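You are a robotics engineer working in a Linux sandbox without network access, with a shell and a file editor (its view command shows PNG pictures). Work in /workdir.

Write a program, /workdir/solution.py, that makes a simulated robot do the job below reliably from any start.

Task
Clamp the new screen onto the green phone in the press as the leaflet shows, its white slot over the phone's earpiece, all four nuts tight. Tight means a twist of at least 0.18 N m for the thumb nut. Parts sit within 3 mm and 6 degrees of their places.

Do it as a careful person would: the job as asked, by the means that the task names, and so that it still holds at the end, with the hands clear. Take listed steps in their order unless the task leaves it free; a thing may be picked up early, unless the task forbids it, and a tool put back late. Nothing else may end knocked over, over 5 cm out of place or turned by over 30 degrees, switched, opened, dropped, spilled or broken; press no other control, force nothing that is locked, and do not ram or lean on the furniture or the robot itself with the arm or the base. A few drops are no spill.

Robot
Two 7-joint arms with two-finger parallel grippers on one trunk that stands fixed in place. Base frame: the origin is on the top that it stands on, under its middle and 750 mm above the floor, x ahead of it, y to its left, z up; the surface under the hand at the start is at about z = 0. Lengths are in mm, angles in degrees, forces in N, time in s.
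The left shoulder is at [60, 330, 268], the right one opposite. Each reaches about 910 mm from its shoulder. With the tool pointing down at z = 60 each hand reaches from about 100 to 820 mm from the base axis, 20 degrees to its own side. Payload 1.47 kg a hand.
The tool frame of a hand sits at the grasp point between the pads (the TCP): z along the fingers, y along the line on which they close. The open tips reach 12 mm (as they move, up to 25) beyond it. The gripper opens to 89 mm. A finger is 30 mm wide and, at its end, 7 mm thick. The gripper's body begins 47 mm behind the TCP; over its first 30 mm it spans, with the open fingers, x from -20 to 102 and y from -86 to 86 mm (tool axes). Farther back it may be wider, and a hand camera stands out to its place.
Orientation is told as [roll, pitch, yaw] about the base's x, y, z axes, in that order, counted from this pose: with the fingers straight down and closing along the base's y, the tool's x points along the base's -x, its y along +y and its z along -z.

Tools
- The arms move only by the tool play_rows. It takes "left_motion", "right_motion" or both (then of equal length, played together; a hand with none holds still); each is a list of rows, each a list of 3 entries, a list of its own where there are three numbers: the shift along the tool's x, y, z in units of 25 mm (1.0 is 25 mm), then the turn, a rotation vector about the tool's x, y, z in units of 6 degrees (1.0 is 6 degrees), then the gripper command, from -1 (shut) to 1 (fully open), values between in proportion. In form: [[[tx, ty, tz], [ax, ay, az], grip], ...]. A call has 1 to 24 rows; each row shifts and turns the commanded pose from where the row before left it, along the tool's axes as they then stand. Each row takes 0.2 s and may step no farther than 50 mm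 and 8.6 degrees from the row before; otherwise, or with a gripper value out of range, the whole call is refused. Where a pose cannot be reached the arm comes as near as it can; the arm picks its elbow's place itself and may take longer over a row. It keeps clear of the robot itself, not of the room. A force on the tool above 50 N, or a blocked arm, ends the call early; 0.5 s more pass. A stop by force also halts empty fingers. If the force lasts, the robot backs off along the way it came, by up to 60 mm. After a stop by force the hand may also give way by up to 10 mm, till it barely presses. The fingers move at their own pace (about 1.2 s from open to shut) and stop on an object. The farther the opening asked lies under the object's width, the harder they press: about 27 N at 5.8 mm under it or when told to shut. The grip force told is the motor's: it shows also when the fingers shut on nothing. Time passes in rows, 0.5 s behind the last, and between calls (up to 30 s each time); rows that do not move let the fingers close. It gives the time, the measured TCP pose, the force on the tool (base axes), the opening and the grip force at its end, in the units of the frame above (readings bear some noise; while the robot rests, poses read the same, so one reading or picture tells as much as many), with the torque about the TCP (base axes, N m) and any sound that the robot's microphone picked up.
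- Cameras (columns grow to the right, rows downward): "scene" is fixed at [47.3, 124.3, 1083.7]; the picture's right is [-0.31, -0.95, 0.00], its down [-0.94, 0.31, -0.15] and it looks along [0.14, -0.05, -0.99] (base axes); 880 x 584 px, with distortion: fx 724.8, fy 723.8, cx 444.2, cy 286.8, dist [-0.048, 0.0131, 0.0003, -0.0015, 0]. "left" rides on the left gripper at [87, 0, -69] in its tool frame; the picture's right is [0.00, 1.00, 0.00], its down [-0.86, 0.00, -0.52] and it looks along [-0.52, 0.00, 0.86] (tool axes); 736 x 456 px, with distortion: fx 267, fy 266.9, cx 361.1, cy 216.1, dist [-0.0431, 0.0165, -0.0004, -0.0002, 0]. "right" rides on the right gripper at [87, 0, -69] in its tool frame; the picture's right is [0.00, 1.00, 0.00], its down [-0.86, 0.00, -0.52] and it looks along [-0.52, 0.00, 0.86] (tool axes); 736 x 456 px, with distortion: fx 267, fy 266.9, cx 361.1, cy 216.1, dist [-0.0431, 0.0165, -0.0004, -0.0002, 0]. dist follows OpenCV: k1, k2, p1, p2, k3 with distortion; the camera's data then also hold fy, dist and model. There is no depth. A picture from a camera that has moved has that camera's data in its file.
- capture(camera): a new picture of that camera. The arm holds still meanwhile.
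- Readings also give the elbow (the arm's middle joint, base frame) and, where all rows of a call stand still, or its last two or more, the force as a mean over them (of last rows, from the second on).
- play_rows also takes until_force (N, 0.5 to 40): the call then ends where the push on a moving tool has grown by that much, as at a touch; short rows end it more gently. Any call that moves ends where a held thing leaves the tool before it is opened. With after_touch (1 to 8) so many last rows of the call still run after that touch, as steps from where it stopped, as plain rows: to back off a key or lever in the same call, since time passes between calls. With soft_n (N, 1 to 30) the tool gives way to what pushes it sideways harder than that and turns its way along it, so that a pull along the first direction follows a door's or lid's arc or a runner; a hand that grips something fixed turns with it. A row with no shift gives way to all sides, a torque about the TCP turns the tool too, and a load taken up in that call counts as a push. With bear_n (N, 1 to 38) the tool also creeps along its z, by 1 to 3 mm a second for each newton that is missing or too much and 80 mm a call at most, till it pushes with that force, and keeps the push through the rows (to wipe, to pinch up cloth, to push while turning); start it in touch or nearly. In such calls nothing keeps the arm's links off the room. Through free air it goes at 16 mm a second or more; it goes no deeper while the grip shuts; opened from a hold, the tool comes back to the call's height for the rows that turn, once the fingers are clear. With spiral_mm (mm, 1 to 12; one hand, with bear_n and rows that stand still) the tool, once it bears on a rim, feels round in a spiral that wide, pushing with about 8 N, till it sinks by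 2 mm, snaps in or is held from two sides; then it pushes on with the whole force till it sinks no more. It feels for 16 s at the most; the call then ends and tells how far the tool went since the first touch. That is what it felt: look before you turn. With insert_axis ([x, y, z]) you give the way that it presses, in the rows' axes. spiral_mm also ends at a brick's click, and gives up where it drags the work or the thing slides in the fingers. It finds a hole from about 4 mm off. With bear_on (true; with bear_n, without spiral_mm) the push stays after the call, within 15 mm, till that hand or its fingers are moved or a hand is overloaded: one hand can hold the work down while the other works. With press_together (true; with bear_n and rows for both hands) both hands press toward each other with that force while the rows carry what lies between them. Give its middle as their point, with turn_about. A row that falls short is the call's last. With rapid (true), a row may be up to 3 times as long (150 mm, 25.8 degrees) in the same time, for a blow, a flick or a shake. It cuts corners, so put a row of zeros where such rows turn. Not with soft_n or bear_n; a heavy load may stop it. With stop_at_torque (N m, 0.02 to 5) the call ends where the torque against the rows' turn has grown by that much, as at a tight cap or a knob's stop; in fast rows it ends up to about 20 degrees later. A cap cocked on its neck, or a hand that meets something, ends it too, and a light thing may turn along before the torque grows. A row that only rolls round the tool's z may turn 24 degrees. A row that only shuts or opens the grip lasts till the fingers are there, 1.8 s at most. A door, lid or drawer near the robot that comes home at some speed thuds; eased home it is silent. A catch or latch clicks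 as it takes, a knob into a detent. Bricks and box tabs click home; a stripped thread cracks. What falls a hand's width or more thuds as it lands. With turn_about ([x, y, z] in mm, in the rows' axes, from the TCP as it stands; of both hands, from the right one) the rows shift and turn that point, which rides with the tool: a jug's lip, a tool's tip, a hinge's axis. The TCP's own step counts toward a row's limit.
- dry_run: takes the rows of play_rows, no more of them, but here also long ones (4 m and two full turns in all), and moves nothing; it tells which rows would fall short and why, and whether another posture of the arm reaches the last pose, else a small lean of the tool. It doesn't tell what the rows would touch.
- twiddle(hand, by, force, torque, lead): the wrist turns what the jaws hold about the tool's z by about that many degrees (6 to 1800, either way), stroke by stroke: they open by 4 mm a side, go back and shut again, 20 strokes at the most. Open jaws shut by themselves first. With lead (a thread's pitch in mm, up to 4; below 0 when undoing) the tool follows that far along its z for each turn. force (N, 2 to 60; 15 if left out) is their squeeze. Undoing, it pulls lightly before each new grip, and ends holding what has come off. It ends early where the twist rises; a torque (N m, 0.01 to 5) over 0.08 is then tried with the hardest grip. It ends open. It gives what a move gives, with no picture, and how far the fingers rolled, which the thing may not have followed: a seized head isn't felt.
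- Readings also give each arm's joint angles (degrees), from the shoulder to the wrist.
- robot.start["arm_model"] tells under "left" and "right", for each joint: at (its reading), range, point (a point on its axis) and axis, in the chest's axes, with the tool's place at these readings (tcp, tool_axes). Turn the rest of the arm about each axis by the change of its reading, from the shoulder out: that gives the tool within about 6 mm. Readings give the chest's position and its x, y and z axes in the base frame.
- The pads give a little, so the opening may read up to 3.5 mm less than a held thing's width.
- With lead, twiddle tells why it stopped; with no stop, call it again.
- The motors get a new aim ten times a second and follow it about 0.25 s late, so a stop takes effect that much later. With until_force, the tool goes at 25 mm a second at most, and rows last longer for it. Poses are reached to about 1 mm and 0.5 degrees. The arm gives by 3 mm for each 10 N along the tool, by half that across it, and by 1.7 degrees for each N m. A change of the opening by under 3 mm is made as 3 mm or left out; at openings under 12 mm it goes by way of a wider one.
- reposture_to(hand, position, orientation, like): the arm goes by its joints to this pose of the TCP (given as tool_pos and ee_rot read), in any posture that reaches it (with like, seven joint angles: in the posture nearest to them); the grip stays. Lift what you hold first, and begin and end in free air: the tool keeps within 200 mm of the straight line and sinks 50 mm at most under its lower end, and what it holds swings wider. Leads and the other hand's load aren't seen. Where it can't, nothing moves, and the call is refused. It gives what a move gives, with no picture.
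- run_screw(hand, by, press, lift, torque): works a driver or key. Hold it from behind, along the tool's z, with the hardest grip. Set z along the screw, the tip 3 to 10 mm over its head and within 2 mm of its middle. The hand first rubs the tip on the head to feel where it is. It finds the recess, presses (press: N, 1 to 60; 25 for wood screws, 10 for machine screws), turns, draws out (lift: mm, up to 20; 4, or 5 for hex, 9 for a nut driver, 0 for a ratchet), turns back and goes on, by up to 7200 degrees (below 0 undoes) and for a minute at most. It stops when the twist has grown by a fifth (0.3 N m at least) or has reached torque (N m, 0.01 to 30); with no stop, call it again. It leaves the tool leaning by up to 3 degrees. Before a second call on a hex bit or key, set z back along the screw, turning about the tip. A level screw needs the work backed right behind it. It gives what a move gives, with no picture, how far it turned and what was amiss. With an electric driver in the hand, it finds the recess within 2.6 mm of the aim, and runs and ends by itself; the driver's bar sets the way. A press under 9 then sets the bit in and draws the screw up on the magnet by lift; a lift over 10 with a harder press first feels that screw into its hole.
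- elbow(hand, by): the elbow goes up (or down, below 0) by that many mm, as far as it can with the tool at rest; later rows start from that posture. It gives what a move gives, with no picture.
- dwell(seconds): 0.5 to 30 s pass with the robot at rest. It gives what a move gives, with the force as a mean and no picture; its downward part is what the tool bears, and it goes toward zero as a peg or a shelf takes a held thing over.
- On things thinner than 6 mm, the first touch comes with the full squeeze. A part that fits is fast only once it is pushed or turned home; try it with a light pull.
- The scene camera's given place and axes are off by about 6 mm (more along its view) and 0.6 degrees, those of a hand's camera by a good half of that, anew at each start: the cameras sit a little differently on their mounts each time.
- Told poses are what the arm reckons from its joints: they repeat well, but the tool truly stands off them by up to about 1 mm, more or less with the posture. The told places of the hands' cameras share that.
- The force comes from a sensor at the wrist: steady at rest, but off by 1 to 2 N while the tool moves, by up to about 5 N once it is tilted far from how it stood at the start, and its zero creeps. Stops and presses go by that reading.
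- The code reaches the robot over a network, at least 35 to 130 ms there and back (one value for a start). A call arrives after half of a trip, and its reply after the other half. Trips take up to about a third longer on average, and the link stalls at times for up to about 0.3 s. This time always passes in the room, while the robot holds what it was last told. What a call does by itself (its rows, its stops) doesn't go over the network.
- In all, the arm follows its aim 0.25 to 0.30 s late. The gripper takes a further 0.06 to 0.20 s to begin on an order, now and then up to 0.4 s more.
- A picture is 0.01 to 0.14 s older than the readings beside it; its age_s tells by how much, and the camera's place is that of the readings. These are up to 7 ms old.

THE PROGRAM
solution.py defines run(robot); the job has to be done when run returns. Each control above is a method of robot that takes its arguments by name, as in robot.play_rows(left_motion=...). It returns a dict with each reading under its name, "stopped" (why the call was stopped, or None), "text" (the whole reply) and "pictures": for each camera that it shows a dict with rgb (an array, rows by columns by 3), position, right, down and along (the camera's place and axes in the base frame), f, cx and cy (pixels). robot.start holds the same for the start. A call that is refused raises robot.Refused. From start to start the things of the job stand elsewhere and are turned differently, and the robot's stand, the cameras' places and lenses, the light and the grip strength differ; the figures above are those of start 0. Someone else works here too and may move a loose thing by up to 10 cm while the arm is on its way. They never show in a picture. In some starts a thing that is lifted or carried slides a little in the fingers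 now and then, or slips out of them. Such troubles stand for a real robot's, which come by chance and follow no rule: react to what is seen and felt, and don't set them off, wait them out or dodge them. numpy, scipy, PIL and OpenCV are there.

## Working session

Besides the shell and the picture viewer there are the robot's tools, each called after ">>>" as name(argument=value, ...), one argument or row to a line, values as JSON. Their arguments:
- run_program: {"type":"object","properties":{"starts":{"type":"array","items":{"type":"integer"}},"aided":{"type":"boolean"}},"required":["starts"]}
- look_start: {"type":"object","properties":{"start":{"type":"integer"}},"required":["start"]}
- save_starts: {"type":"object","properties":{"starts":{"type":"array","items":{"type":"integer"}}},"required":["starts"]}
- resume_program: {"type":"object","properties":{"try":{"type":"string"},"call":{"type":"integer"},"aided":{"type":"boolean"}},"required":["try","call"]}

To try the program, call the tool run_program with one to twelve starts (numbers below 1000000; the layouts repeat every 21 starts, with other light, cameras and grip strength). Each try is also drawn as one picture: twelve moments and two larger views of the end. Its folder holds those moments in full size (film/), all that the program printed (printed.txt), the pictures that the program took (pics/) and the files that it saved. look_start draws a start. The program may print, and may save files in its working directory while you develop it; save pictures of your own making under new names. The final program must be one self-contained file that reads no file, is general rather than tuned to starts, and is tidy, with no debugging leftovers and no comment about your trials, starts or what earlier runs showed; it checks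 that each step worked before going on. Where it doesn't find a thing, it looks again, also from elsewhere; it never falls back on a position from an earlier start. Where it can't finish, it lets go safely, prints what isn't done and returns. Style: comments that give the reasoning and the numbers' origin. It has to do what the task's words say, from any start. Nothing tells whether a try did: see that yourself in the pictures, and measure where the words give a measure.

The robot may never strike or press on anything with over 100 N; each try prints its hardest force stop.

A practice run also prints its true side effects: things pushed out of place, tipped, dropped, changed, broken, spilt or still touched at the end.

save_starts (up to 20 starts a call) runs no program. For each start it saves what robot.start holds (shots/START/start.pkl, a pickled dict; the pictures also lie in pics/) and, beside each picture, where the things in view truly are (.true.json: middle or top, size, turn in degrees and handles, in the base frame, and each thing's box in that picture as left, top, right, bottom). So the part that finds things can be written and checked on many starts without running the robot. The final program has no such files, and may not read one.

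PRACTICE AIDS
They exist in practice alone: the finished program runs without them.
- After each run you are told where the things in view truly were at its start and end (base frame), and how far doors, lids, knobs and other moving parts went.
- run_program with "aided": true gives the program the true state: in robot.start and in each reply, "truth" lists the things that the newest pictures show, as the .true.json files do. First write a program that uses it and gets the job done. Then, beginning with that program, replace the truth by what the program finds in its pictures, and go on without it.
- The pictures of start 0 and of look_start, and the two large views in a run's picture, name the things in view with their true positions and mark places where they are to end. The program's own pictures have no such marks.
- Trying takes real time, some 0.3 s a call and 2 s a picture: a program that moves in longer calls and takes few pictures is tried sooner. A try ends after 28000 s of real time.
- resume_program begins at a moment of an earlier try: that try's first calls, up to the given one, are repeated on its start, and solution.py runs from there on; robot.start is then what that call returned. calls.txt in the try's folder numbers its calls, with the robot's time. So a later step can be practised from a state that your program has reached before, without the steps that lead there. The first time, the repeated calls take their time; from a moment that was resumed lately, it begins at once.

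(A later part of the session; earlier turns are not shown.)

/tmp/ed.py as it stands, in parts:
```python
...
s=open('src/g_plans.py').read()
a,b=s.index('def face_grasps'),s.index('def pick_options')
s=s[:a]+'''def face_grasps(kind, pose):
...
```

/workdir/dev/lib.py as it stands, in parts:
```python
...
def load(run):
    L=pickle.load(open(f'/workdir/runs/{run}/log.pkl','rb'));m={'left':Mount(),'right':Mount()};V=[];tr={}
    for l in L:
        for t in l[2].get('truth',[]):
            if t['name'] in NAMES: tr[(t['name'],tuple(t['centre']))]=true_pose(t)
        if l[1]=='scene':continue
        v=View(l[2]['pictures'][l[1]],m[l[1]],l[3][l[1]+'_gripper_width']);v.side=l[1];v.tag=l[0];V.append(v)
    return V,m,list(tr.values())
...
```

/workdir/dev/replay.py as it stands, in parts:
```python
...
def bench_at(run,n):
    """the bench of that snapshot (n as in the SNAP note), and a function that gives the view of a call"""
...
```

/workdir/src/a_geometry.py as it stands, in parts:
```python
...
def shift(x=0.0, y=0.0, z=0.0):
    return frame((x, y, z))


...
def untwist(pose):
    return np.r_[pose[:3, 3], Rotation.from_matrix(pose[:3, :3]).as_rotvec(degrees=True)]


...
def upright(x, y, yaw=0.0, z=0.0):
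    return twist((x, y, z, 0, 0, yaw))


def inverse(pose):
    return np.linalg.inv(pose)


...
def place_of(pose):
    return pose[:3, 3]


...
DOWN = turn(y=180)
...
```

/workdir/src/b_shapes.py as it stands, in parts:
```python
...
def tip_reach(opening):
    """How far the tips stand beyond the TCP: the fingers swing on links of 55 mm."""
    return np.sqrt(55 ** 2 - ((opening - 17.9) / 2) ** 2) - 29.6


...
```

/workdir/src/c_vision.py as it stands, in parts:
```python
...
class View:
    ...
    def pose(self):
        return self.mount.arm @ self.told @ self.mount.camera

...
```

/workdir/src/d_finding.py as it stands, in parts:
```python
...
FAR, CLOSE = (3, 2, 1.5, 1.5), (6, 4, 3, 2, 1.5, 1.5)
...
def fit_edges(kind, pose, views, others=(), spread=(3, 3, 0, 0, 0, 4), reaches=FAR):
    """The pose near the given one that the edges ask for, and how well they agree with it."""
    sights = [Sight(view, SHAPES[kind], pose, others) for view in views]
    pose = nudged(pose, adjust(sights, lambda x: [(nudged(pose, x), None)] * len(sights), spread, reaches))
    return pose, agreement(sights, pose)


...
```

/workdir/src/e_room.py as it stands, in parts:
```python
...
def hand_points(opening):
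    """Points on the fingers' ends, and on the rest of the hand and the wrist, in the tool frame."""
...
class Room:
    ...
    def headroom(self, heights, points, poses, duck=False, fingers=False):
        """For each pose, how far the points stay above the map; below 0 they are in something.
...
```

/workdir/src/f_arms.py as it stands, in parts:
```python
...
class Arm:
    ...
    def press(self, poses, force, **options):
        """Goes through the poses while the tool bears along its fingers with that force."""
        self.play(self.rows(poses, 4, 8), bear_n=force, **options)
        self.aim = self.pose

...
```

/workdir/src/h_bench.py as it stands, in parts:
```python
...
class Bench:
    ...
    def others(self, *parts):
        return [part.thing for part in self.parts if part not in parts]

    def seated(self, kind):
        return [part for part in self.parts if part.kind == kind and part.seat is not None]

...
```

```bash
cd /workdir && python3 - <<'E'
import pickle,numpy as np,glob,collections
rows=[]
for d in sorted(glob.glob('runs/03[3-7]_*')+glob.glob('runs/05[24]_*')):
    try: s,L=pickle.load(open(d+'/rec.pkl','rb'))
    except Exception: continue
    prev=None
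    for n,k,r in L:
        if isinstance(r,str): continue
        if n=='twiddle':
            h=k['hand'];p=np.array(prev[h+'_tool_pos']);R=np.hypot(p[0]-60,p[1]-330*(1 if h=='left' else -1))
            J0,J1=np.array(prev[h+'_joint angles']),np.array(r[h+'_joint angles'])
            rows.append((R,J0[6],J1[6],(r[h+'_ee_rot'][2]-prev[h+'_ee_rot'][2]+180)%360-180,J1[2]-J0[2],k['torque'],r.get('fingers rolled',0),r.get('strokes',0),r['time_s']-prev['time_s']))
        if 'left_tool_pos' in r: prev=r
print(s['arm_model']['left']['range'])
A=np.array(rows);np.set_printoptions(suppress=True,linewidth=150)
T=A[(A[:,5]>.1)]
def show(B): print('  '.join('%d>%d(%d)%d/%d'%(b[1],b[2],b[4],b[6],b[7]) for b in B[np.argsort(B[:,1])]))
print('short, R>300');show(T[(T[:,6]<30)&(T[:,0]>300)][::3])
print('first, R>300');show(T[(T[:,6]>280)&(T[:,0]>300)][::3])
print('R<300 rolled>30');show(T[(T[:,6]>30)&(T[:,0]<300)])
E
```

```text
[[-175.0, 175.0], [-116.0, 118.0], [-175.0, 175.0], [-3.0, 181.0], [-175.0, 175.0], [-95.0, 178.0], [-175.0, 175.0]]
short, R>300
-134>21(9)20/2  -133>37(11)1/2  -115>-118(0)1/2  -115>-130(0)1/2  -114>-126(-1)10/2  -107>-113(0)1/2  -104>-105(0)1/2  -91>-96(0)1/2  -90>-91(0)1/2  -68>-80(-1)9/2  -47>-75(5)21/2  -47>-53(0)1/2  -46>-66(-1)17/2  -45>-59(-1)11/2  -43>-48(-1)1/2  -37>-120(12)29/2  -36>-45(0)1/2  -36>-147(16)1/2  -31>-32(0)1/2  -25>-32(0)1/2  -5>-14(0)1/2  12>0(2)1/2  61>67(-1)1/2  62>73(0)1/2  94>87(0)1/2
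first, R>300
-148>-133(-7)347/4  -132>-109(-6)351/4  -108>-105(-7)387/4  -106>-121(-7)364/6  -98>-94(-3)382/4  -62>31(0)483/6  -58>-60(-1)398/5  -56>-49(-17)394/5  -47>-19(15)355/5  -37>-61(-26)410/5  -36>-16(0)394/5  -15>-8(0)387/5  -12>-12(0)397/5  10>-51(-23)303/4  18>31(3)376/5  29>-23(20)381/6  36>46(0)404/5  78>85(6)366/4  92>133(-6)433/5
R<300 rolled>30
-175>-75(43)580/8  -175>-87(25)435/6  -175>-66(45)758/7  -149>-63(1)423/6  -149>-149(-3)53/2  -146>-145(-2)350/4  -141>-89(19)467/5  -140>-79(24)734/8  -121>-96(-26)366/4  -115>-48(28)360/5  -114>-19(-15)91/4  -114>-34(-17)555/8  -114>-91(-24)373/5  -109>-61(-17)322/5  -109>-105(-2)51/2  -107>-102(-2)50/2  -103>-117(7)330/4  -103>-105(-29)360/5  -98>-61(-14)490/8  -97>-58(-42)328/5  -97>-102(-3)61/2  -93>-94(-31)361/5  -92>-66(-25)743/7  -91>-90(-1)57/2  -90>-90(-2)60/2  -87>-99(-28)414/5  -80>-29(14)300/5  -78>-91(-23)386/5  -71>-63(-18)373/5  -66>-175(-28)840/7  -63>-157(-24)79/3  -62>-70(-20)398/5  -62>-59(0)51/2  -56>-175(-68)544/8  -55>-150(-21)100/3  -53>-22(-71)574/9  -49>-68(-13)434/5  -48>-74(-14)412/5  -47>-55(-18)790/9  -47>-19(-41)513/8  -47>-81(-25)727/8  -38>-54(-8)435/5  -31>-130(-67)260/9  -30>-175(-69)667/9  -25>-29(22)377/5  -23>-50(-15)362/5  -22>-106(-7)107/3  -21>-144(-42)331/4  -21>-36(-4)61/2  -12>-24(-51)385/6  -7>-4(0)396/5  -3>-44(-22)383/5  -2>-52(-22)203/5  10>-15(-62)392/7  11>-20(-51)571/8  21>-120(-31)363/5  35>-122(-39)369/4  39>-174(-48)781/6
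```

```bash
cd /workdir && python3 - <<'E'
import pickle,numpy as np,glob,collections
out=[]
for d in sorted(glob.glob('runs/03[3-7]_*')+glob.glob('runs/05[24]_*')):
    try: s,L=pickle.load(open(d+'/rec.pkl','rb'))
    except Exception: continue
    prev=None
    for n,k,r in L:
        if isinstance(r,str): continue
        if n=='play_rows' and k.get('bear_n')==2:
            h='left' if 'left_motion' in k else 'right';p=np.array(prev[h+'_tool_pos']);R=np.hypot(p[0]-60,p[1]-330*(1 if h=='left' else -1))
            J0,J1=np.array(prev[h+'_joint angles']),np.array(r[h+'_joint angles']);roll=sum(x[1][2]*6 for x in k[h+'_motion'])
            if R<275: out.append((R,'R%d roll%d J7 %d>%d J3 %d>%d J4 %d dxy%.1f tilt%.1f Tz%.2f'%(R,roll,J0[6],J1[6],J0[2],J1[2],J0[3],np.hypot(*(np.array(r[h+'_tool_pos'])-p)[:2]),np.hypot(*r[h+'_ee_rot'][:2]),r[h+'_torque'][2])))
        if 'left_tool_pos' in r: prev=r
for _,o in sorted(out)[::2]: print(o)
E
```

```text
R212 roll-92 J7 -150>-70 J3 -40>-21 J4 174 dxy0.5 tilt0.4 Tz0.02
R212 roll112 J7 -70>-167 J3 -21>-45 J4 176 dxy0.4 tilt0.4 Tz-0.02
R221 roll-93 J7 -151>-69 J3 -61>-46 J4 170 dxy1.6 tilt0.4 Tz0.00
R225 roll149 J7 26>-103 J3 -19>-47 J4 175 dxy1.7 tilt0.5 Tz0.04
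R231 roll149 J7 81>-49 J3 -18>-45 J4 173 dxy2.6 tilt0.2 Tz0.02
R248 roll149 J7 113>-19 J3 -2>-32 J4 171 dxy3.5 tilt0.3 Tz-0.02
R249 roll73 J7 -66>-130 J3 -4>-21 J4 170 dxy0.9 tilt0.2 Tz0.03
R249 roll22 J7 -136>-155 J3 -24>-29 J4 170 dxy0.1 tilt0.4 Tz0.03
R250 roll149 J7 128>-6 J3 -28>-52 J4 169 dxy0.6 tilt0.2 Tz0.03
R250 roll149 J7 127>-5 J3 -29>-52 J4 169 dxy1.3 tilt0.4 Tz0.00
R258 roll104 J7 -67>-160 J3 -22>-43 J4 169 dxy0.3 tilt0.3 Tz0.06
R260 roll149 J7 44>-88 J3 6>-24 J4 169 dxy1.9 tilt0.5 Tz0.03
R264 roll149 J7 108>-27 J3 -12>-41 J4 167 dxy1.6 tilt0.3 Tz0.03
R271 roll-1 J7 -103>-104 J3 -64>-62 J4 162 dxy0.3 tilt0.4 Tz0.01
R272 roll67 J7 -104>-166 J3 -64>-69 J4 162 dxy0.1 tilt0.1 Tz0.00
```

```bash
cd /workdir/dev && export OMP_NUM_THREADS=1 && cat > t51.py <<'E'
from replay import *
for d in sorted(glob.glob('/workdir/runs/052_*')+glob.glob('/workdir/runs/037_*')):
    run=os.path.basename(d);S=sorted(pickle.load(open(d+'/snaps.pkl','rb')))
    try: b,view,R=bench_at(run,S[-1])
    except Exception as e: print(run,e);continue
    out=[]
    for nut in b.seated('nut'):
        tools=np.array([nut.pose@upright(0,0,y,5.5)@DOWN@shift(z=-tip_reach(28)) for y in range(0,360,10)])
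        room=b.room(nut);out.append(int(room.headroom(room.near,hand_points(38)[1],tools).min()))
    print(run,place_of(b.press.pose).round(),out)
# the lifted stop
run='054_start320';S=sorted(pickle.load(open(f'/workdir/runs/{run}/snaps.pkl','rb')))
b,view,R=bench_at(run,S[-1]);caps=[i for i in range(700,len(R.log)+1) if R.log[i-1][0]=='capture'][-4:];V=[view(i) for i in caps]
for stop in b.seated('stop'):
    p,a=fit_edges('stop',stop.pose,V,b.others(stop),(1.5,1.5,1.5,2,2,2),CLOSE);print(place_of(stop.pose).round(),untwist(inverse(stop.pose)@p).round(1),round(a,2))
E
python3 t51.py
```

```text
037_start217 [357. 398.   0.] [52, 52, 53, 52]
037_start218 [350. 286.   0.] [52, 52, 52, 52]
037_start219 [345. 258.   0.] []
037_start220 [347. 316.   0.] [52, 52, 53, 53]
037_start223 [322. 294.   0.] [52, 52, 54, 52]
037_start225 [376. 292.   0.] [52, 52, 52, 52]
037_start229 [350. 285.   0.] [53, 52, 52, 54]
052_start315 [397. 226.   0.] [52, 55, 52, 52]
052_start316 [344. 363.  -0.] [53, 52, 52, 52]
052_start317 [360. 296.   0.] [52, 52, 53, 52]
052_start318 [324. 379.   0.] [52, 52, 52, 54]
052_start319 [368. 369.   0.] [53, 53, 53, 52]
052_start320 [359. 376.   0.] [52, 52, 52, 52]
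052_start321 [317.  66.   0.] [52, 52, 52, 52]
[401. 450.  14.] [-1.9  0.5  0.9 -1.   0.1  1.3] 0.86
[319. 450.  14.] [ 0.7  1.3  0.5 -0.6  0.7  1.1] 0.79
[400. 298.  14.] [ 0.1 -2.9  2.1 -1.1  2.4  0.3] 0.38
[319. 299.  14.] [ 1.2 -1.2  0.2 -0.   0.7 -1.8] 0.82
```

```bash
cd /workdir; ls; wc -l src/*.py; cat dev/build.sh; diff -r src bak/052 | head -50
```

```text
__pycache__
bak
dev
pics
runs
shots
show_truth.py
solution.py
src
start0
   138 src/a_geometry.py
   188 src/b_shapes.py
   249 src/c_vision.py
   353 src/d_finding.py
   177 src/e_room.py
   292 src/f_arms.py
   310 src/g_plans.py
   290 src/h_bench.py
    94 src/i_planner.py
   207 src/j_errand.py
   254 src/k_job.py
  2552 total
#!/bin/bash
# build.sh dev [inject-dict] -> with logging; build.sh -> final (note() lines removed)
cd /workdir
if [ "$1" = dev ]; then cat src/*.py dev/tail.py | sed "s/^#INJECT/INJECT = dict($2)/" > solution.py
else cat src/*.py | grep -v '^ *note(' > solution.py; fi
python3 -m py_compile solution.py && wc -l solution.py
diff -r src/j_errand.py bak/052/j_errand.py
156c156
<                 self.part.pose = raised(self.goal, THREAD - 1 - twiddle(self.arm, 1700, 0.06, 15)[0] * PITCH / 360)
---
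>                 self.part.pose = raised(self.goal, THREAD - 1 - twiddle(self.arm, 1700, 0.06)[0] * PITCH / 360)
diff -r src/k_job.py bak/052/k_job.py
111c111
< def twiddle(arm, most, torque, squeeze):
---
> def twiddle(arm, most, torque):
117c117
<             stopped = arm.call('twiddle', hand=arm.side, by=min(most - rolled, 1800), lead=PITCH, torque=torque, force=squeeze)
---
>             stopped = arm.call('twiddle', hand=arm.side, by=min(most - rolled, 1800), lead=PITCH, torque=torque)
148,149c148
<     # Under a light squeeze the pads may slide round a nut that is tight already, as if it still turned.
<     rolled, twisted = twiddle(arm, 2700, TORQUE, 40)
---
>     rolled, twisted = twiddle(arm, 2700, TORQUE)
```

```bash
cd /workdir; cat src/k_job.py
```

```text
# --------------------------------------------------------------------------------------
# The screen, the nuts, and the job as a whole.
# --------------------------------------------------------------------------------------

# The task asks for 0.18 N m. The nuts are turned to a good third more, and count as tight from a tenth more.
TORQUE, TIGHT = 0.25, 0.198
# Two small circles and back to their middle.
RUB = (*disc(6, sides=10), *disc(6, sides=10), (0, 0), (0, 0), (0, 0))


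def hover_over(bench, tools, opening, onward=np.eye(4)):
    """Takes the handiest arm to 40 mm behind one of these tool poses, from which it can also make the
    onward motion; gives the arm and that pose."""
    offers = []
    for arm in bench.arms if len(tools) else ():
        postures, strains = arm.approaches(tools)
        moved, reached = arm.links.solve(onward @ tools, postures, 8)
        strains = np.maximum(strains, np.where(reached, arm.links.strain(moved, arm.strangers), np.inf))
        offers += [(strain + 2 * arm.parked + abs(posture[6] - arm.joints[6]) / 300, k, arm, posture)
                   for k, (posture, strain) in enumerate(zip(postures, strains)) if strain < np.inf]
    for _, k, arm, posture in sorted(offers, key=lambda offer: offer[0])[::2][:4]:
        with contextlib.suppress(OutOfReach):
            bench.use(arm)
            arm.set_opening(opening)
            arm.travel(backed(tools[k], 40), posture, bench.room())
            return arm, tools[k]
    raise OutOfReach('no hand gets there')


def drag(bench, part, spot, motion, then=()):
    """The fingertips bear on a part's top at a spot, and draw it through a level motion and then through
    some small shifts. It follows only roughly, and has to be looked for."""
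    room, (gap, yaws) = bench.room(part), (30, (90, -90)) if part.kind in FLAT else (6, ROUND)
    tools = np.array([upright(*spot[:2], yaw_of(part.pose) + yaw, spot[2]) @ DOWN @ shift(z=-tip_reach(gap)) for yaw in yaws])
    ways = np.array([[blend(tool, motion @ tool, share) for share in (0, 0.5, 1)] for tool in tools])
    arm, tool = hover_over(bench, tools[[room.clearance(way, gap, closely=True).min() > -12 for way in ways]], gap, motion)
    arm.attempt(raised(tool, -3), step=3, until_force=2)
    arm.press([arm.aim] * 4, 5)
    note('DRAG', part.kind, spot, place_of(motion @ tool) - place_of(tool), yaw_of(motion), untwist(inverse(tool) @ arm.pose)[2], truth(arm, part.kind))
    arm.press([blend(arm.aim, motion @ arm.aim, share) for share in np.linspace(0, 1, 24)], 5)
    if then:
        arm.press([arm.aim @ shift(*at) for at in then], 3)
    note('dragged', place_of(arm.pose), arm.reading('wrist_force'), truth(arm, part.kind), truth(arm, 'screen'))
    arm.attempt(backed(arm.aim, 40))
    part.pose = motion @ part.pose
    bench.lose(part)


def slide_clear(bench, part):
    """A part that leans on something, or lies close by it, offers the pads too little of its sides.
    It is drawn onto bare wood, a flat one by its lower half."""
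    corners = apply(part.pose, np.concatenate(SHAPES[part.kind].corners))
    spot = (*corners.mean(0)[:2], corners[:, 2].max())
    if part.kind in FLAT and not tipped(part.pose):
        spot = apply(part.pose, (*-unit(part.pose[2, :2]) * min(lean_of(part.pose), WIDTH[part.kind] / 5), HEIGHT[part.kind]))
    for slide in slides(part.kind, part.pose, bench.room(part))[:6]:
        with contextlib.suppress(OutOfReach):
            return drag(bench, part, spot, slide)
    raise Setback(f'the {part.kind} can be neither grasped nor slid clear')


def push_home(bench, part, goal):
    """Draws a part that lies askew on the stops over its seat, where it drops in. The fingertips take the end
    that is farther off, but stay within the stops, so as not to tip it up."""
    part.pushes += 1
    level = upright(*place_of(part.pose)[:2], yaw_of(part.pose), goal[2, 3])
    end = max(((x, 0, 0) for x in (28, -28)), key=lambda end: norm(apply(goal, end) - apply(level, end)) + apply(part.pose, end)[2])
    spot = apply(part.pose, (apply(inverse(level) @ goal, end)[0], 0, HEIGHT[part.kind]))
    # The part lags behind the fingers by a tenth to a quarter.
    drag(bench, part, spot, blend(level, goal, 1.2) @ inverse(level), RUB)


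def settle_screen(bench, screen):
    """The phone's rim leaves the screen half a millimetre a side, so it often lands with an edge on
    the rim. The fingertips bear lightly on it and rub it round in small circles till it has dropped in."""
    phone = bench.seated('phone')[0]
    glass = raised(phone.pose, HEIGHT['phone'])
    arm, on_glass = hover_over(bench, np.array([glass @ turn(z=yaw) @ DOWN @ shift(z=-tip_reach(30)) for yaw in (0, 180)]), 30)
    arm.move(raised(on_glass, 5))
    arm.press([arm.aim] * 6, 3)
    note('touch', untwist(inverse(on_glass) @ arm.pose)[2])
    for _ in range(2):
        arm.press([arm.aim @ shift(*at) for at in RUB], 3)
        note('rubbed', untwist(inverse(on_glass) @ arm.pose)[2])
    arm.attempt(backed(arm.aim, HOVER))
    view = arm.look()
    bench.follow_press(view)
    goal = raised(phone.pose, SEATS['screen'][0][2] - SEATS['phone'][0][2])
    pose, agree = fit_edges('screen', goal, [view], bench.others(screen, phone), (1.5, 1.5, 1, 1, 1, 2), CLOSE)
    note('settled', untwist(inverse(goal) @ pose), agree, heading('screen', pose, [view]))
    if agree < 0.45 or apart(pose, goal)[0] > 3 or apart(pose, goal)[1] > 3 or heading('screen', pose, [view]) < -1:
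        bench.lose(screen)
        raise Setback('the screen does not sit in the phone')
    screen.pose, screen.fast = goal, True


def catch_thread(arm, held):
    """Turns a nut that is held on its stud's end under a light push, and tells by a light pull whether it has caught."""
    nut, stroke = arm.aim @ held, 150
    back = max(stroke - arm.roll_left(), 0)
    angles = np.r_[np.linspace(0, back, int(back / 7.5) + 1), np.linspace(back, back - stroke, 21)]
    arm.press([nut @ turn(z=angle) @ inverse(held) for angle in angles], 2)
    seated = arm.aim
    caught = not arm.attempt(backed(seated, 5), step=0.7, until_force=6) and arm.readings['stopped']
    note('CATCH', back, bool(caught), (seated @ held)[2, 3], (arm.pose @ held)[2, 3], arm.reading('wrist_force'))
    return caught and arm.attempt(seated)


def twiddle(arm, most, torque, squeeze):
    """Turns a nut down till its twist reaches the torque, or by `most` degrees; tells how far the fingers
    rolled and what twist stopped them."""
    rolled, stopped = 0.0, None
    for _ in range(5):
        if not stopped and rolled < most - 30:
            stopped = arm.call('twiddle', hand=arm.side, by=min(most - rolled, 1800), lead=PITCH, torque=torque, force=squeeze)
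            rolled += arm.readings.pop('fingers rolled', 0)
            note('twiddle', rolled, arm.pose[2, 3] - tip_reach(28), stopped)
    arm.aim, arm.asked = arm.pose, arm.opening
    told = re.search(r'about ([\d.]+) N m', stopped or '')
    return rolled, float(told[1]) if told else torque * ('rose to the torque' in (stopped or ''))


def tighten(bench, nut):
    """Tightens a nut. It has proved tight once it takes the twist without turning to speak of, and
    only for as long as no other nut turns, which may ease it."""
    grips = np.array([upright(0, 0, yaw, TIPS['nut'] + 1.5) @ DOWN @ shift(z=-tip_reach(WIDTH['nut'])) for yaw in ROUND])
    tools = nut.pose @ grips
    arm, tool = hover_over(bench, tools[bench.room(nut).fits(tools, WIDTH['nut'], 6, tight=True)], WIDTH['nut'] + 12)
    grip, view, home = inverse(nut.pose) @ tool, arm.look(), SEATS['nut'][0][2]
    bench.follow_press(view)
    pose, agree = max((fit_edges('nut', raised(nut.pose, home + lift - nut.pose[2, 3]), [view], bench.others(nut), (1, 1, 2, 0, 0, 0), CLOSE)
                       for lift in (0, 3, 6)), key=lambda fit: fit[1])
    note('NUT', nut.seat, untwist(inverse(nut.pose) @ pose)[:2], pose[2, 3], agree)
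    aside = (place_of(pose) - place_of(nut.pose))[:2]
    if agree < 0.45 or norm(aside) > 5:
        bench.lose(nut)
        raise Setback('a nut is not on its stud')
    # Tightening drags the press about, and from this near the nut shows that more surely than the base does.
    if norm(aside) > 1.5:
        bench.move_press(shift(*aside) @ bench.press.pose)
    nut.pose = raised(nut.pose, max(pose[2, 3], home) - nut.pose[2, 3])
    arm.move(nut.pose @ grip, step=5, until_force=6)
    if nut.pose[2, 3] > home + THREAD - 2.5:
        arm.set_opening(WIDTH['nut'] - 8)
        catch_thread(arm, inverse(grip))
    # Under a light squeeze the pads may slide round a nut that is tight already, as if it still turned.
    rolled, twisted = twiddle(arm, 2700, TORQUE, 40)
    arm.set_opening(WIDTH['nut'] + 12)
    arm.attempt(backed(arm.aim, 40))
    for other in bench.seated('nut') if rolled > 30 else ():
        other.fast = False
    if twisted < TIGHT or rolled < 30 and nut.pose[2, 3] > home + 4:
        raise Setback('a nut does not get tight on its washer')
    nut.fast = rolled <= 30


class Job:
    """Goes by what the bench shows, so that after any setback it simply takes the next step again."""

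    def __init__(self, robot):
        self.bench = Bench(robot)
        self.planner = Planner(self.bench)
        # The seats run round the press, so this order of the nuts is crosswise.
        self.crosswise = itertools.cycle((0, 2, 1, 3))

    def undone(self):
        """What is left to do, in the leaflet's order, as (kind, whether it still has to be put on)."""
        for kind in SEATS:
            seated = self.bench.seated(kind)
            yield from [(kind, True)] * (KIT[kind] - len(seated))
            yield from ((kind, False) for part in seated if kind in ('screen', 'nut') and not part.fast)

    def put_on(self, kind):
        if not self.bench.loose(kind):
            return self.bench.search(Part(kind, None))
        for part in self.bench.loose(kind):
            stubborn, part.stubborn, goal = part.stubborn, False, self.bench.goal_under(part)
            # The pads can hardly get at the screen's edges while it lies on the phone.
            if goal is not None and (stubborn or kind == 'screen' and part.pushes % 3 < 2):
                return push_home(self.bench, part, goal)
            if stubborn:
                return slide_clear(self.bench, part)
        plan = self.planner.choose(kind)
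        if plan is None:
            # It may also lie otherwise than it seemed to.
            part.stubborn = True
            self.bench.lose(part)
            raise Setback(f'no hand can take the {kind}')
        note('PLAN', plan.part.kind, plan.arm.side, place_of(plan.part.pose), plan.seat, plan.cost, lean_of(plan.part.pose @ plan.grasp.onset), lean_of(plan.goal @ plan.grasp.tool), plan.posture)
        was_propped = propped(kind, plan.part.pose)
        try:
            return Errand(self.planner, plan).run()
        except Setback:
            self.planner.failures[plan.key] += 1
            plan.part.stubborn = was_propped and propped(kind, plan.part.pose)
            raise

    def step(self):
        bench = self.bench
        note('SNAP', snap(bench))
        if bench.press is None:
            bench.first_survey()
        elif bench.lost:
            bench.search(bench.lost.pop())
        else:
            kind, missing = next(self.undone())
            if missing:
                self.put_on(kind)
            elif kind == 'screen':
                settle_screen(bench, bench.seated('screen')[0])
            else:
                nuts = {nut.seat: nut for nut in bench.seated('nut')}
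                tighten(bench, next(nuts[seat] for seat in self.crosswise if not nuts[seat].fast))

    def work(self):
        """Works till all is done, or till 45 steps in a row have brought it no nearer; tells the last trouble."""
        least, idle, trouble = np.inf, 0, None
        while any(self.undone()) and idle < 45:
            try:
                try:
                    self.step()
                except PressMoved:
                    self.bench.find_press()
                    raise
            except Setback as setback:
                note('SETBACK', setback)
                trouble, idle = setback, idle + 1
            left = len(list(self.undone()))
            least, idle = min(left, least), 0 if left < least else idle + 1
        return trouble

    def clear_hands(self):
        for arm in sorted(self.bench.arms, key=lambda arm: arm.parked):
            if arm.reading('finger_force') > 5:
                arm.attempt(raised(arm.aim, -arm.aim[2, 3]), step=3, until_force=4)
                arm.set_opening(arm.opening + 10)
            with contextlib.suppress(OutOfReach):
                arm.park(self.bench.room())


def run(robot):
    job = Job(robot)
    try:
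        trouble = job.work()
    except Exception as error:  # Whatever it is, the hands still have to let go and get clear.
        note('Error', trace())
        trouble = error
    job.clear_hands()
    left = collections.Counter(f'{kind} {"to put on" if missing else "to make fast"}' for kind, missing in job.undone())
    print(f'Not done ({trouble}): ' + ', '.join(f'{count} {what}' for what, count in left.items()) if left
          else 'The screen is clamped on the phone, and all four nuts are tight.')
    note('DONE' if not left else 'GAVE UP')
```

```bash
cd /workdir; cat src/f_arms.py
```

```text
# --------------------------------------------------------------------------------------
# The arms: their postures, and moving them.
# --------------------------------------------------------------------------------------

class Setback(Exception):
    """A step didn't work out; the job looks again and goes on from what it finds."""


class OutOfReach(Setback):
    """The arm can't do what was planned; nothing has changed on the table."""


class PressMoved(Setback):
    """The press isn't where it was last seen."""


# Balls that stand for an arm: 2 for its column, 5 from the shoulder to the elbow, 4 on to the wrist, and
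# 7 in the tool frame for the hand. Their radii give the distances that the robot keeps, as dry_run tells them.
HAND_BALLS = np.array([(0, 0, -240), (0, 0, -165), (0, 41, -75), (0, -41, -75), (87, 0, -70), (0, 22, 0), (0, -22, 0)])
RADII = np.array([63, 63, 63, 55, 55, 60, 65, 65, 65, 62, 80, 82, 75, 48, 48, 22, 25, 25])


class Links:
    """An arm's kinematics from the robot's own model, for many postures at once."""

    def __init__(self, model, chest):
        self.at, self.range = np.array(model['at']), np.array(model['range'])
        self.axes = unit(np.array(model['axis'])) @ chest[:3, :3].T
        self.points = apply(chest, model['point'])
        self.tool = chest @ frame(model['tcp'], np.array(model['tool_axes']).T)
        self.cross = np.cross(np.eye(3), self.axes[:, None])
        self.shoulder = self.points[0]

    def forward(self, joints):
        """The tool's poses, and a point on each joint's axis with that axis."""
        angles = np.radians(joints - self.at)[..., None, None]
        turns = np.eye(3) + np.sin(angles) * self.cross + (1 - np.cos(angles)) * (self.cross @ self.cross)
        rotation, offset = np.tile(np.eye(3), (len(joints), 1, 1)), np.zeros((len(joints), 3))
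        points, axes = [], []
        for k, point in enumerate(self.points):
            points.append(rotation @ point + offset)
            axes.append(rotation @ self.axes[k])
            rotation = rotation @ turns[:, k]
            offset = points[-1] - rotation @ point
        poses = np.tile(np.eye(4), (len(joints), 1, 1))
        poses[:, :3, :3], poses[:, :3, 3] = rotation, offset
        return poses @ self.tool, np.stack(points, 1), np.stack(axes, 1)

    def solve(self, goals, joints, rounds):
        """Moves each posture to its goal by the least joint motion; also tells which got there."""
        low, high = self.range[:, 0] + 3, self.range[:, 1] - 3
        for done in range(rounds + 1):
            poses, points, axes = self.forward(joints)
            # A radian of the tool's turn counts as 250 mm, the length of the hand from the wrist.
            turning = Rotation.from_matrix(goals[:, :3, :3] @ np.swapaxes(poses[:, :3, :3], 1, 2)).as_rotvec()
            error = np.c_[goals[:, :3, 3] - poses[:, :3, 3], 250 * turning]
            if done == rounds or norm(error).max() < 1:
                return joints, norm(error) < 2
            effect = np.concatenate([np.cross(axes, poses[:, None, :3, 3] - points), 250 * axes], 2)
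            for _ in range(2):
                square = np.swapaxes(effect, 1, 2) @ effect + 100 * np.eye(6)
                step = np.degrees(effect @ np.linalg.solve(square, error[..., None]))[..., 0]
                # A joint that is at its limit and would go on is left out, and the others try again.
                effect = effect * ~((joints <= low) & (step < 0) | (joints >= high) & (step > 0))[..., None]
            joints = np.clip(joints + step / np.maximum(abs(step).max(1, keepdims=True) / 30, 1), low, high)

    def balls(self, joints):
        """The centres of the balls that stand for the arm; see RADII."""
        poses, points, _ = self.forward(joints)
        column = np.broadcast_to(self.shoulder - np.outer((180, 90), (0, 0, 1)), (len(joints), 2, 3))
        upper = np.linspace(points[:, 1], points[:, 2], 5, axis=1)
        fore = np.linspace(points[:, 3], points[:, 4], 5, axis=1)[:, 1:]
        return np.concatenate([column, upper, fore, placed(HAND_BALLS, poses)], 1)

    def gap(self, joints, strangers):
        """How far each posture keeps the arm from itself and from the strangers, which are balls too."""
        balls = self.balls(joints)
        own = norm(balls[:, 9:, None] - balls[:, None, :6]) - RADII[9:, None] - RADII[:6]
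        other = norm(balls[:, 4:, None] - strangers[:, :3]) - RADII[4:, None] - strangers[:, 3]
        return np.minimum(own.min((1, 2)), other.min((1, 2)))

    def strain(self, joints, strangers):
        """How awkward each posture is: 0 for a relaxed one, infinite for one that isn't clear."""
        gap = self.gap(joints, strangers)
        margin = np.minimum(joints - self.range[:, 0], self.range[:, 1] - joints)
        strain = ((ramp(margin, 25, 0) ** 2).sum(1) * 2 + ramp(gap, 25, 0) ** 2 * 5
                  + (joints[:, 2] / 90) ** 2 + (joints[:, 4] / 120) ** 2 + 3 * ramp(joints[:, 5], 15, 0)
                  # Nearly stretched out, the arm can't lift straight up.
                  + 3 * ramp(joints[:, 3], 45, 20))
        return np.where(gap > 0, strain, np.inf)

    def postures(self, goals, strangers):
        """The easiest posture for each goal, and its strain."""
        # Seeds: the plain posture and, for goals near the arm's own foot, the elbow swung to either
        # side; each with the hand at three turns.
        kinds = np.array([(0, 0, 0, 120, 0, 60), (30, -25, -30, 160, -20, 45), (-30, -25, 30, 160, 20, 45)], float)
        goals = np.array(goals)
        away = goals[:, :3, 3] - self.shoulder
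        bearing = np.degrees(np.arctan2(away[:, 1], away[:, 0])) * self.axes[0, 2]
        near = norm(away[:, :2]) < 260
        tries = [(k, np.r_[seed[0] + bearing[k], seed[1:], roll]) for k in np.flatnonzero(norm(away[:, :2]) < 900)
                 for seed in (kinds if near[k] else kinds[:1]) for roll in (-120, 0, 120)]
        best, least = np.zeros((len(goals), 7)), np.full(len(goals), np.inf)
        if tries:
            owners, seeds = map(np.array, zip(*tries))
            joints, reached = self.solve(goals[owners], seeds, 25)
            for k, posture, strain in zip(owners, joints, np.where(reached, self.strain(joints, strangers), np.inf)):
                if strain < least[k]:
                    best[k], least[k] = posture, strain
        return best, least


# The pole that carries the scene camera leans back from the mast's plate; as balls (x, y, z, radius).
POLE = np.linspace((-2, 0, 104, 35), (-110, 0, 583, 35), 12)


class Arm:
    """One arm and its camera. `aim` is the pose that the robot was last told, as well as it is known."""

    def __init__(self, robot, side, readings):
        self.robot, self.side, self.readings = robot, side, readings
        chest = frame(readings['chest position'], np.array(readings['chest axes']).T)
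        self.links, self.mount = Links(readings['arm_model'][side], chest), Mount()
        self.skew, self.asked = np.eye(4), OPEN
        self.aim = self.pose
        # Parked, the hand is out to its own side, far enough for the upper arm to stand straight up.
        self.outward = 1 if side == 'left' else -1
        self.rest = upright(*self.links.shoulder[:2] + (260, 370 * self.outward), 180 + 55 * self.outward, TALL + 75) @ DOWN
        self.rest_posture = self.links.postures([self.rest], POLE)[0]
        self.strangers = POLE
        self.parked = False

    def reading(self, name):
        return self.readings[f'{self.side}_{name}']

    @property
    def pose(self):
        return self.mount.arm @ tool_pose(self.reading('tool_pos'), self.reading('ee_rot')) @ self.skew

    @property
    def joints(self):
        return np.array(self.reading('joint angles'))

    @property
    def opening(self):
        return self.reading('gripper_width')

    def call(self, tool, **arguments):
        """Moves by one of the robot's tools; tells why it stopped early or was refused, if so."""
        self.parked = False
        try:
            self.readings.update(getattr(self.robot, tool)(**arguments))
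        except self.robot.Refused as refusal:
            self.readings['stopped'] = f'refused: {refusal}'
        return self.readings['stopped']

    def look(self):
        view = View(self.robot.capture(camera=self.side)['pictures'][self.side], self.mount, self.opening)
        # The camera's told pose and the tool's differ by some tenths of a mm. Parts are measured
        # from the camera, so the tool is reckoned from there too.
        change = inverse(self.pose) @ view.tool
        self.skew, self.aim = self.skew @ change, self.aim @ change
        return view

    def rows(self, poses, step, turn_step):
        rows, here = [], self.aim
        for pose in poses:
            distance, angle = apart(here, pose)
            count = int(max(distance / step, angle / turn_step)) + 1
            for there in [blend(here, pose, k / count) for k in range(1, count + 1)]:
                motion, here = untwist(inverse(here) @ there), there
                rows.append([(motion[:3] / 25).tolist(), (motion[3:] / 6).tolist(), 2 * self.asked / OPEN - 1])
        return rows

    def play(self, rows, **options):
        for first in range(0, len(rows), 24):
            stopped = self.call('play_rows', **{f'{self.side}_motion': rows[first:first + 24]}, **options)
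            if stopped:
                self.aim = self.pose
                return stopped
        return None

    def attempt(self, *poses, step=30.0, **options):
        """Goes through the poses in straight lines; tells whether it got to the last."""
        if self.play(self.rows(poses, step, 8.0), **options):
            return False
        distance, angle = apart(poses[-1], self.pose)
        reached = distance < 4 and angle < 2
        # Each move lands with a scatter of some 0.4 mm that doesn't last, so only half of a miss is believed.
        self.aim = blend(poses[-1], self.pose, 0.5) if reached else self.pose
        return reached

    def move(self, *poses, **options):
        # After a call that has pressed on something, the robot's aim may lie off its pose; one miss shows by how much.
        if not (self.attempt(*poses, **options) or not self.readings['stopped'] and self.attempt(poses[-1], **options)):
            raise Setback(f'the {self.side} hand did not get where it should ({self.readings["stopped"]})')

    def press(self, poses, force, **options):
        """Goes through the poses while the tool bears along its fingers with that force."""
        self.play(self.rows(poses, 4, 8), bear_n=force, **options)
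        self.aim = self.pose

    def roll_left(self):
        """How far the wrist can still roll about the tool's z, the way that screws a nut on."""
        way = np.sign(self.links.axes[6] @ self.links.tool[:3, 2])
        return (way * (self.links.range[6] - self.joints[6])).max() - 5

    def can_follow(self, poses):
        """The robot's own word on whether its rows get through these poses from here."""
        poses = [poses[k] for k in np.unique(np.linspace(0, len(poses) - 1, 24).round().astype(int))]
        try:
            return 'short' not in self.robot.dry_run(**{f'{self.side}_motion': self.rows(poses, 1e3, 1e3)})['text']
        except self.robot.Refused:
            return False

    def set_opening(self, opening):
        self.asked = float(np.clip(opening, 0, OPEN))
        if abs(self.opening - self.asked) > 1:
            self.play(self.rows([self.aim], 1, 1))

    def swing(self, posture, pose=None):
        """Goes to a posture by the joints. The robot strays at most 200 mm from the straight line and
        50 mm under it, so a swing that comes near those bounds is made in halves."""
        way = self.links.forward(np.linspace(self.joints, posture, 21))[0]
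        places = way[:, :3, 3]
        if (norm(places - np.linspace(places[0], places[-1], 21)).max() > 130
                or places[:, 2].min() < places[[0, -1], 2].min() - 30):
            return self.swing((self.joints + posture) / 2) and self.swing(posture, pose)
        pose = way[-1] if pose is None else pose
        told = inverse(self.mount.arm) @ pose @ inverse(self.skew)
        stopped = self.call('reposture_to', hand=self.side, position=place_of(told).tolist(),
                            orientation=roll_pitch_yaw(told).tolist(), like=posture.tolist())
        self.aim = self.pose
        if stopped and stopped.startswith('refused'):
            # Rows may come nearer to the other arm than a swing may.
            return self.attempt(*way[2:-1:2], pose, step=45)
        return not stopped and apart(pose, self.pose)[0] < 10

    def approaches(self, goals):
        """The easiest posture for each goal, and its strain there or on the way in."""
        postures, strains = self.links.postures(goals, self.strangers)
        behind, reached = self.links.solve(backed(goals, HOVER), postures, 8)
        return postures, np.maximum(strains, np.where(reached, self.links.strain(behind, self.strangers), np.inf))

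    def drawn_in(self, pose):
        """The pose moved to where the arm turns freely: 340 mm from the shoulder, ahead of the mast,
        and over all that stands."""
        away = (place_of(pose) - self.links.shoulder) * (1, 1, 0)
        bearing = self.outward * max(self.outward * np.degrees(np.arctan2(away[1], away[0])), -50)
        return at_least(frame(apply(turn(z=bearing), (340, 0, 0)) - away) @ pose, TALL + 75)

    def routes(self, goal, posture, room):
        """Free ways to over a goal, as (poses, postures): direct and low ones first, then high and drawn-in ones."""
        for first, last, drawn_in in ((110, 110, 0), (170, 110, 0), (170, 170, 0), (110, 110, 1), (170, 170, 1),
                                      (240, 240, 1), (TALL + 75, TALL + 75, 0), (TALL + 75, 110, 1), (110, TALL + 75, 1)):
            start, end = at_least(self.aim, first), at_least(goal, last)
            stations = [start, self.drawn_in(start), self.drawn_in(end), end] if drawn_in else [start, end]
            seeds = np.repeat([self.joints, posture], len(stations) // 2, 0)
            postures, reached = self.links.solve(np.array(stations), seeds, 20)
            way = np.concatenate([np.linspace(a, b, 30) for a, b in zip(postures, postures[1:])])
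            # Between its ends the swing may differ from this guess, and is given more room.
            spare = np.minimum(np.sin(np.linspace(0, np.pi, len(way))) * 5, 1)
            if (reached.all() and (self.links.gap(way, self.strangers) > 15 * spare - 15).all()
                    and (room.clearance(self.links.forward(way)[0], self.opening) >= 30 * spare).all()):
                yield stations, postures

    def draw_in(self, room):
        """Gets out of a cramped posture along straight lines, on which the robot itself keeps its arms apart."""
        inside = self.drawn_in(self.aim)
        for start in (at_least(self.aim, height) for height in (110, 170, 240, TALL + 75)):
            if (room.clearance(np.array([blend(start, inside, k / 40) for k in range(41)]), self.opening) > 10).all():
                return self.attempt(start, inside, step=45)
        return False

    def travel(self, goal, posture, room):
        """Takes the empty hand to a pose. A way that the robot gives up is planned anew from where it ended."""
        for skip in (0, 0, 2):
            for stations, postures in itertools.islice(self.routes(goal, posture, room), skip, skip + 1):
                if apart(self.aim, stations[0])[0] > 2:
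                    self.attempt(stations[0], step=45)
                if all(map(self.swing, postures[1:], stations[1:])) and (
                        apart(stations[-1], goal)[0] < 2 or self.attempt(goal, step=45)):
                    return
            self.draw_in(room)
        raise OutOfReach(f'there is no free way for the {self.side} hand')

    def park(self, room):
        if not self.parked:
            self.travel(self.rest, self.rest_posture[0], room)
            self.parked = True
```

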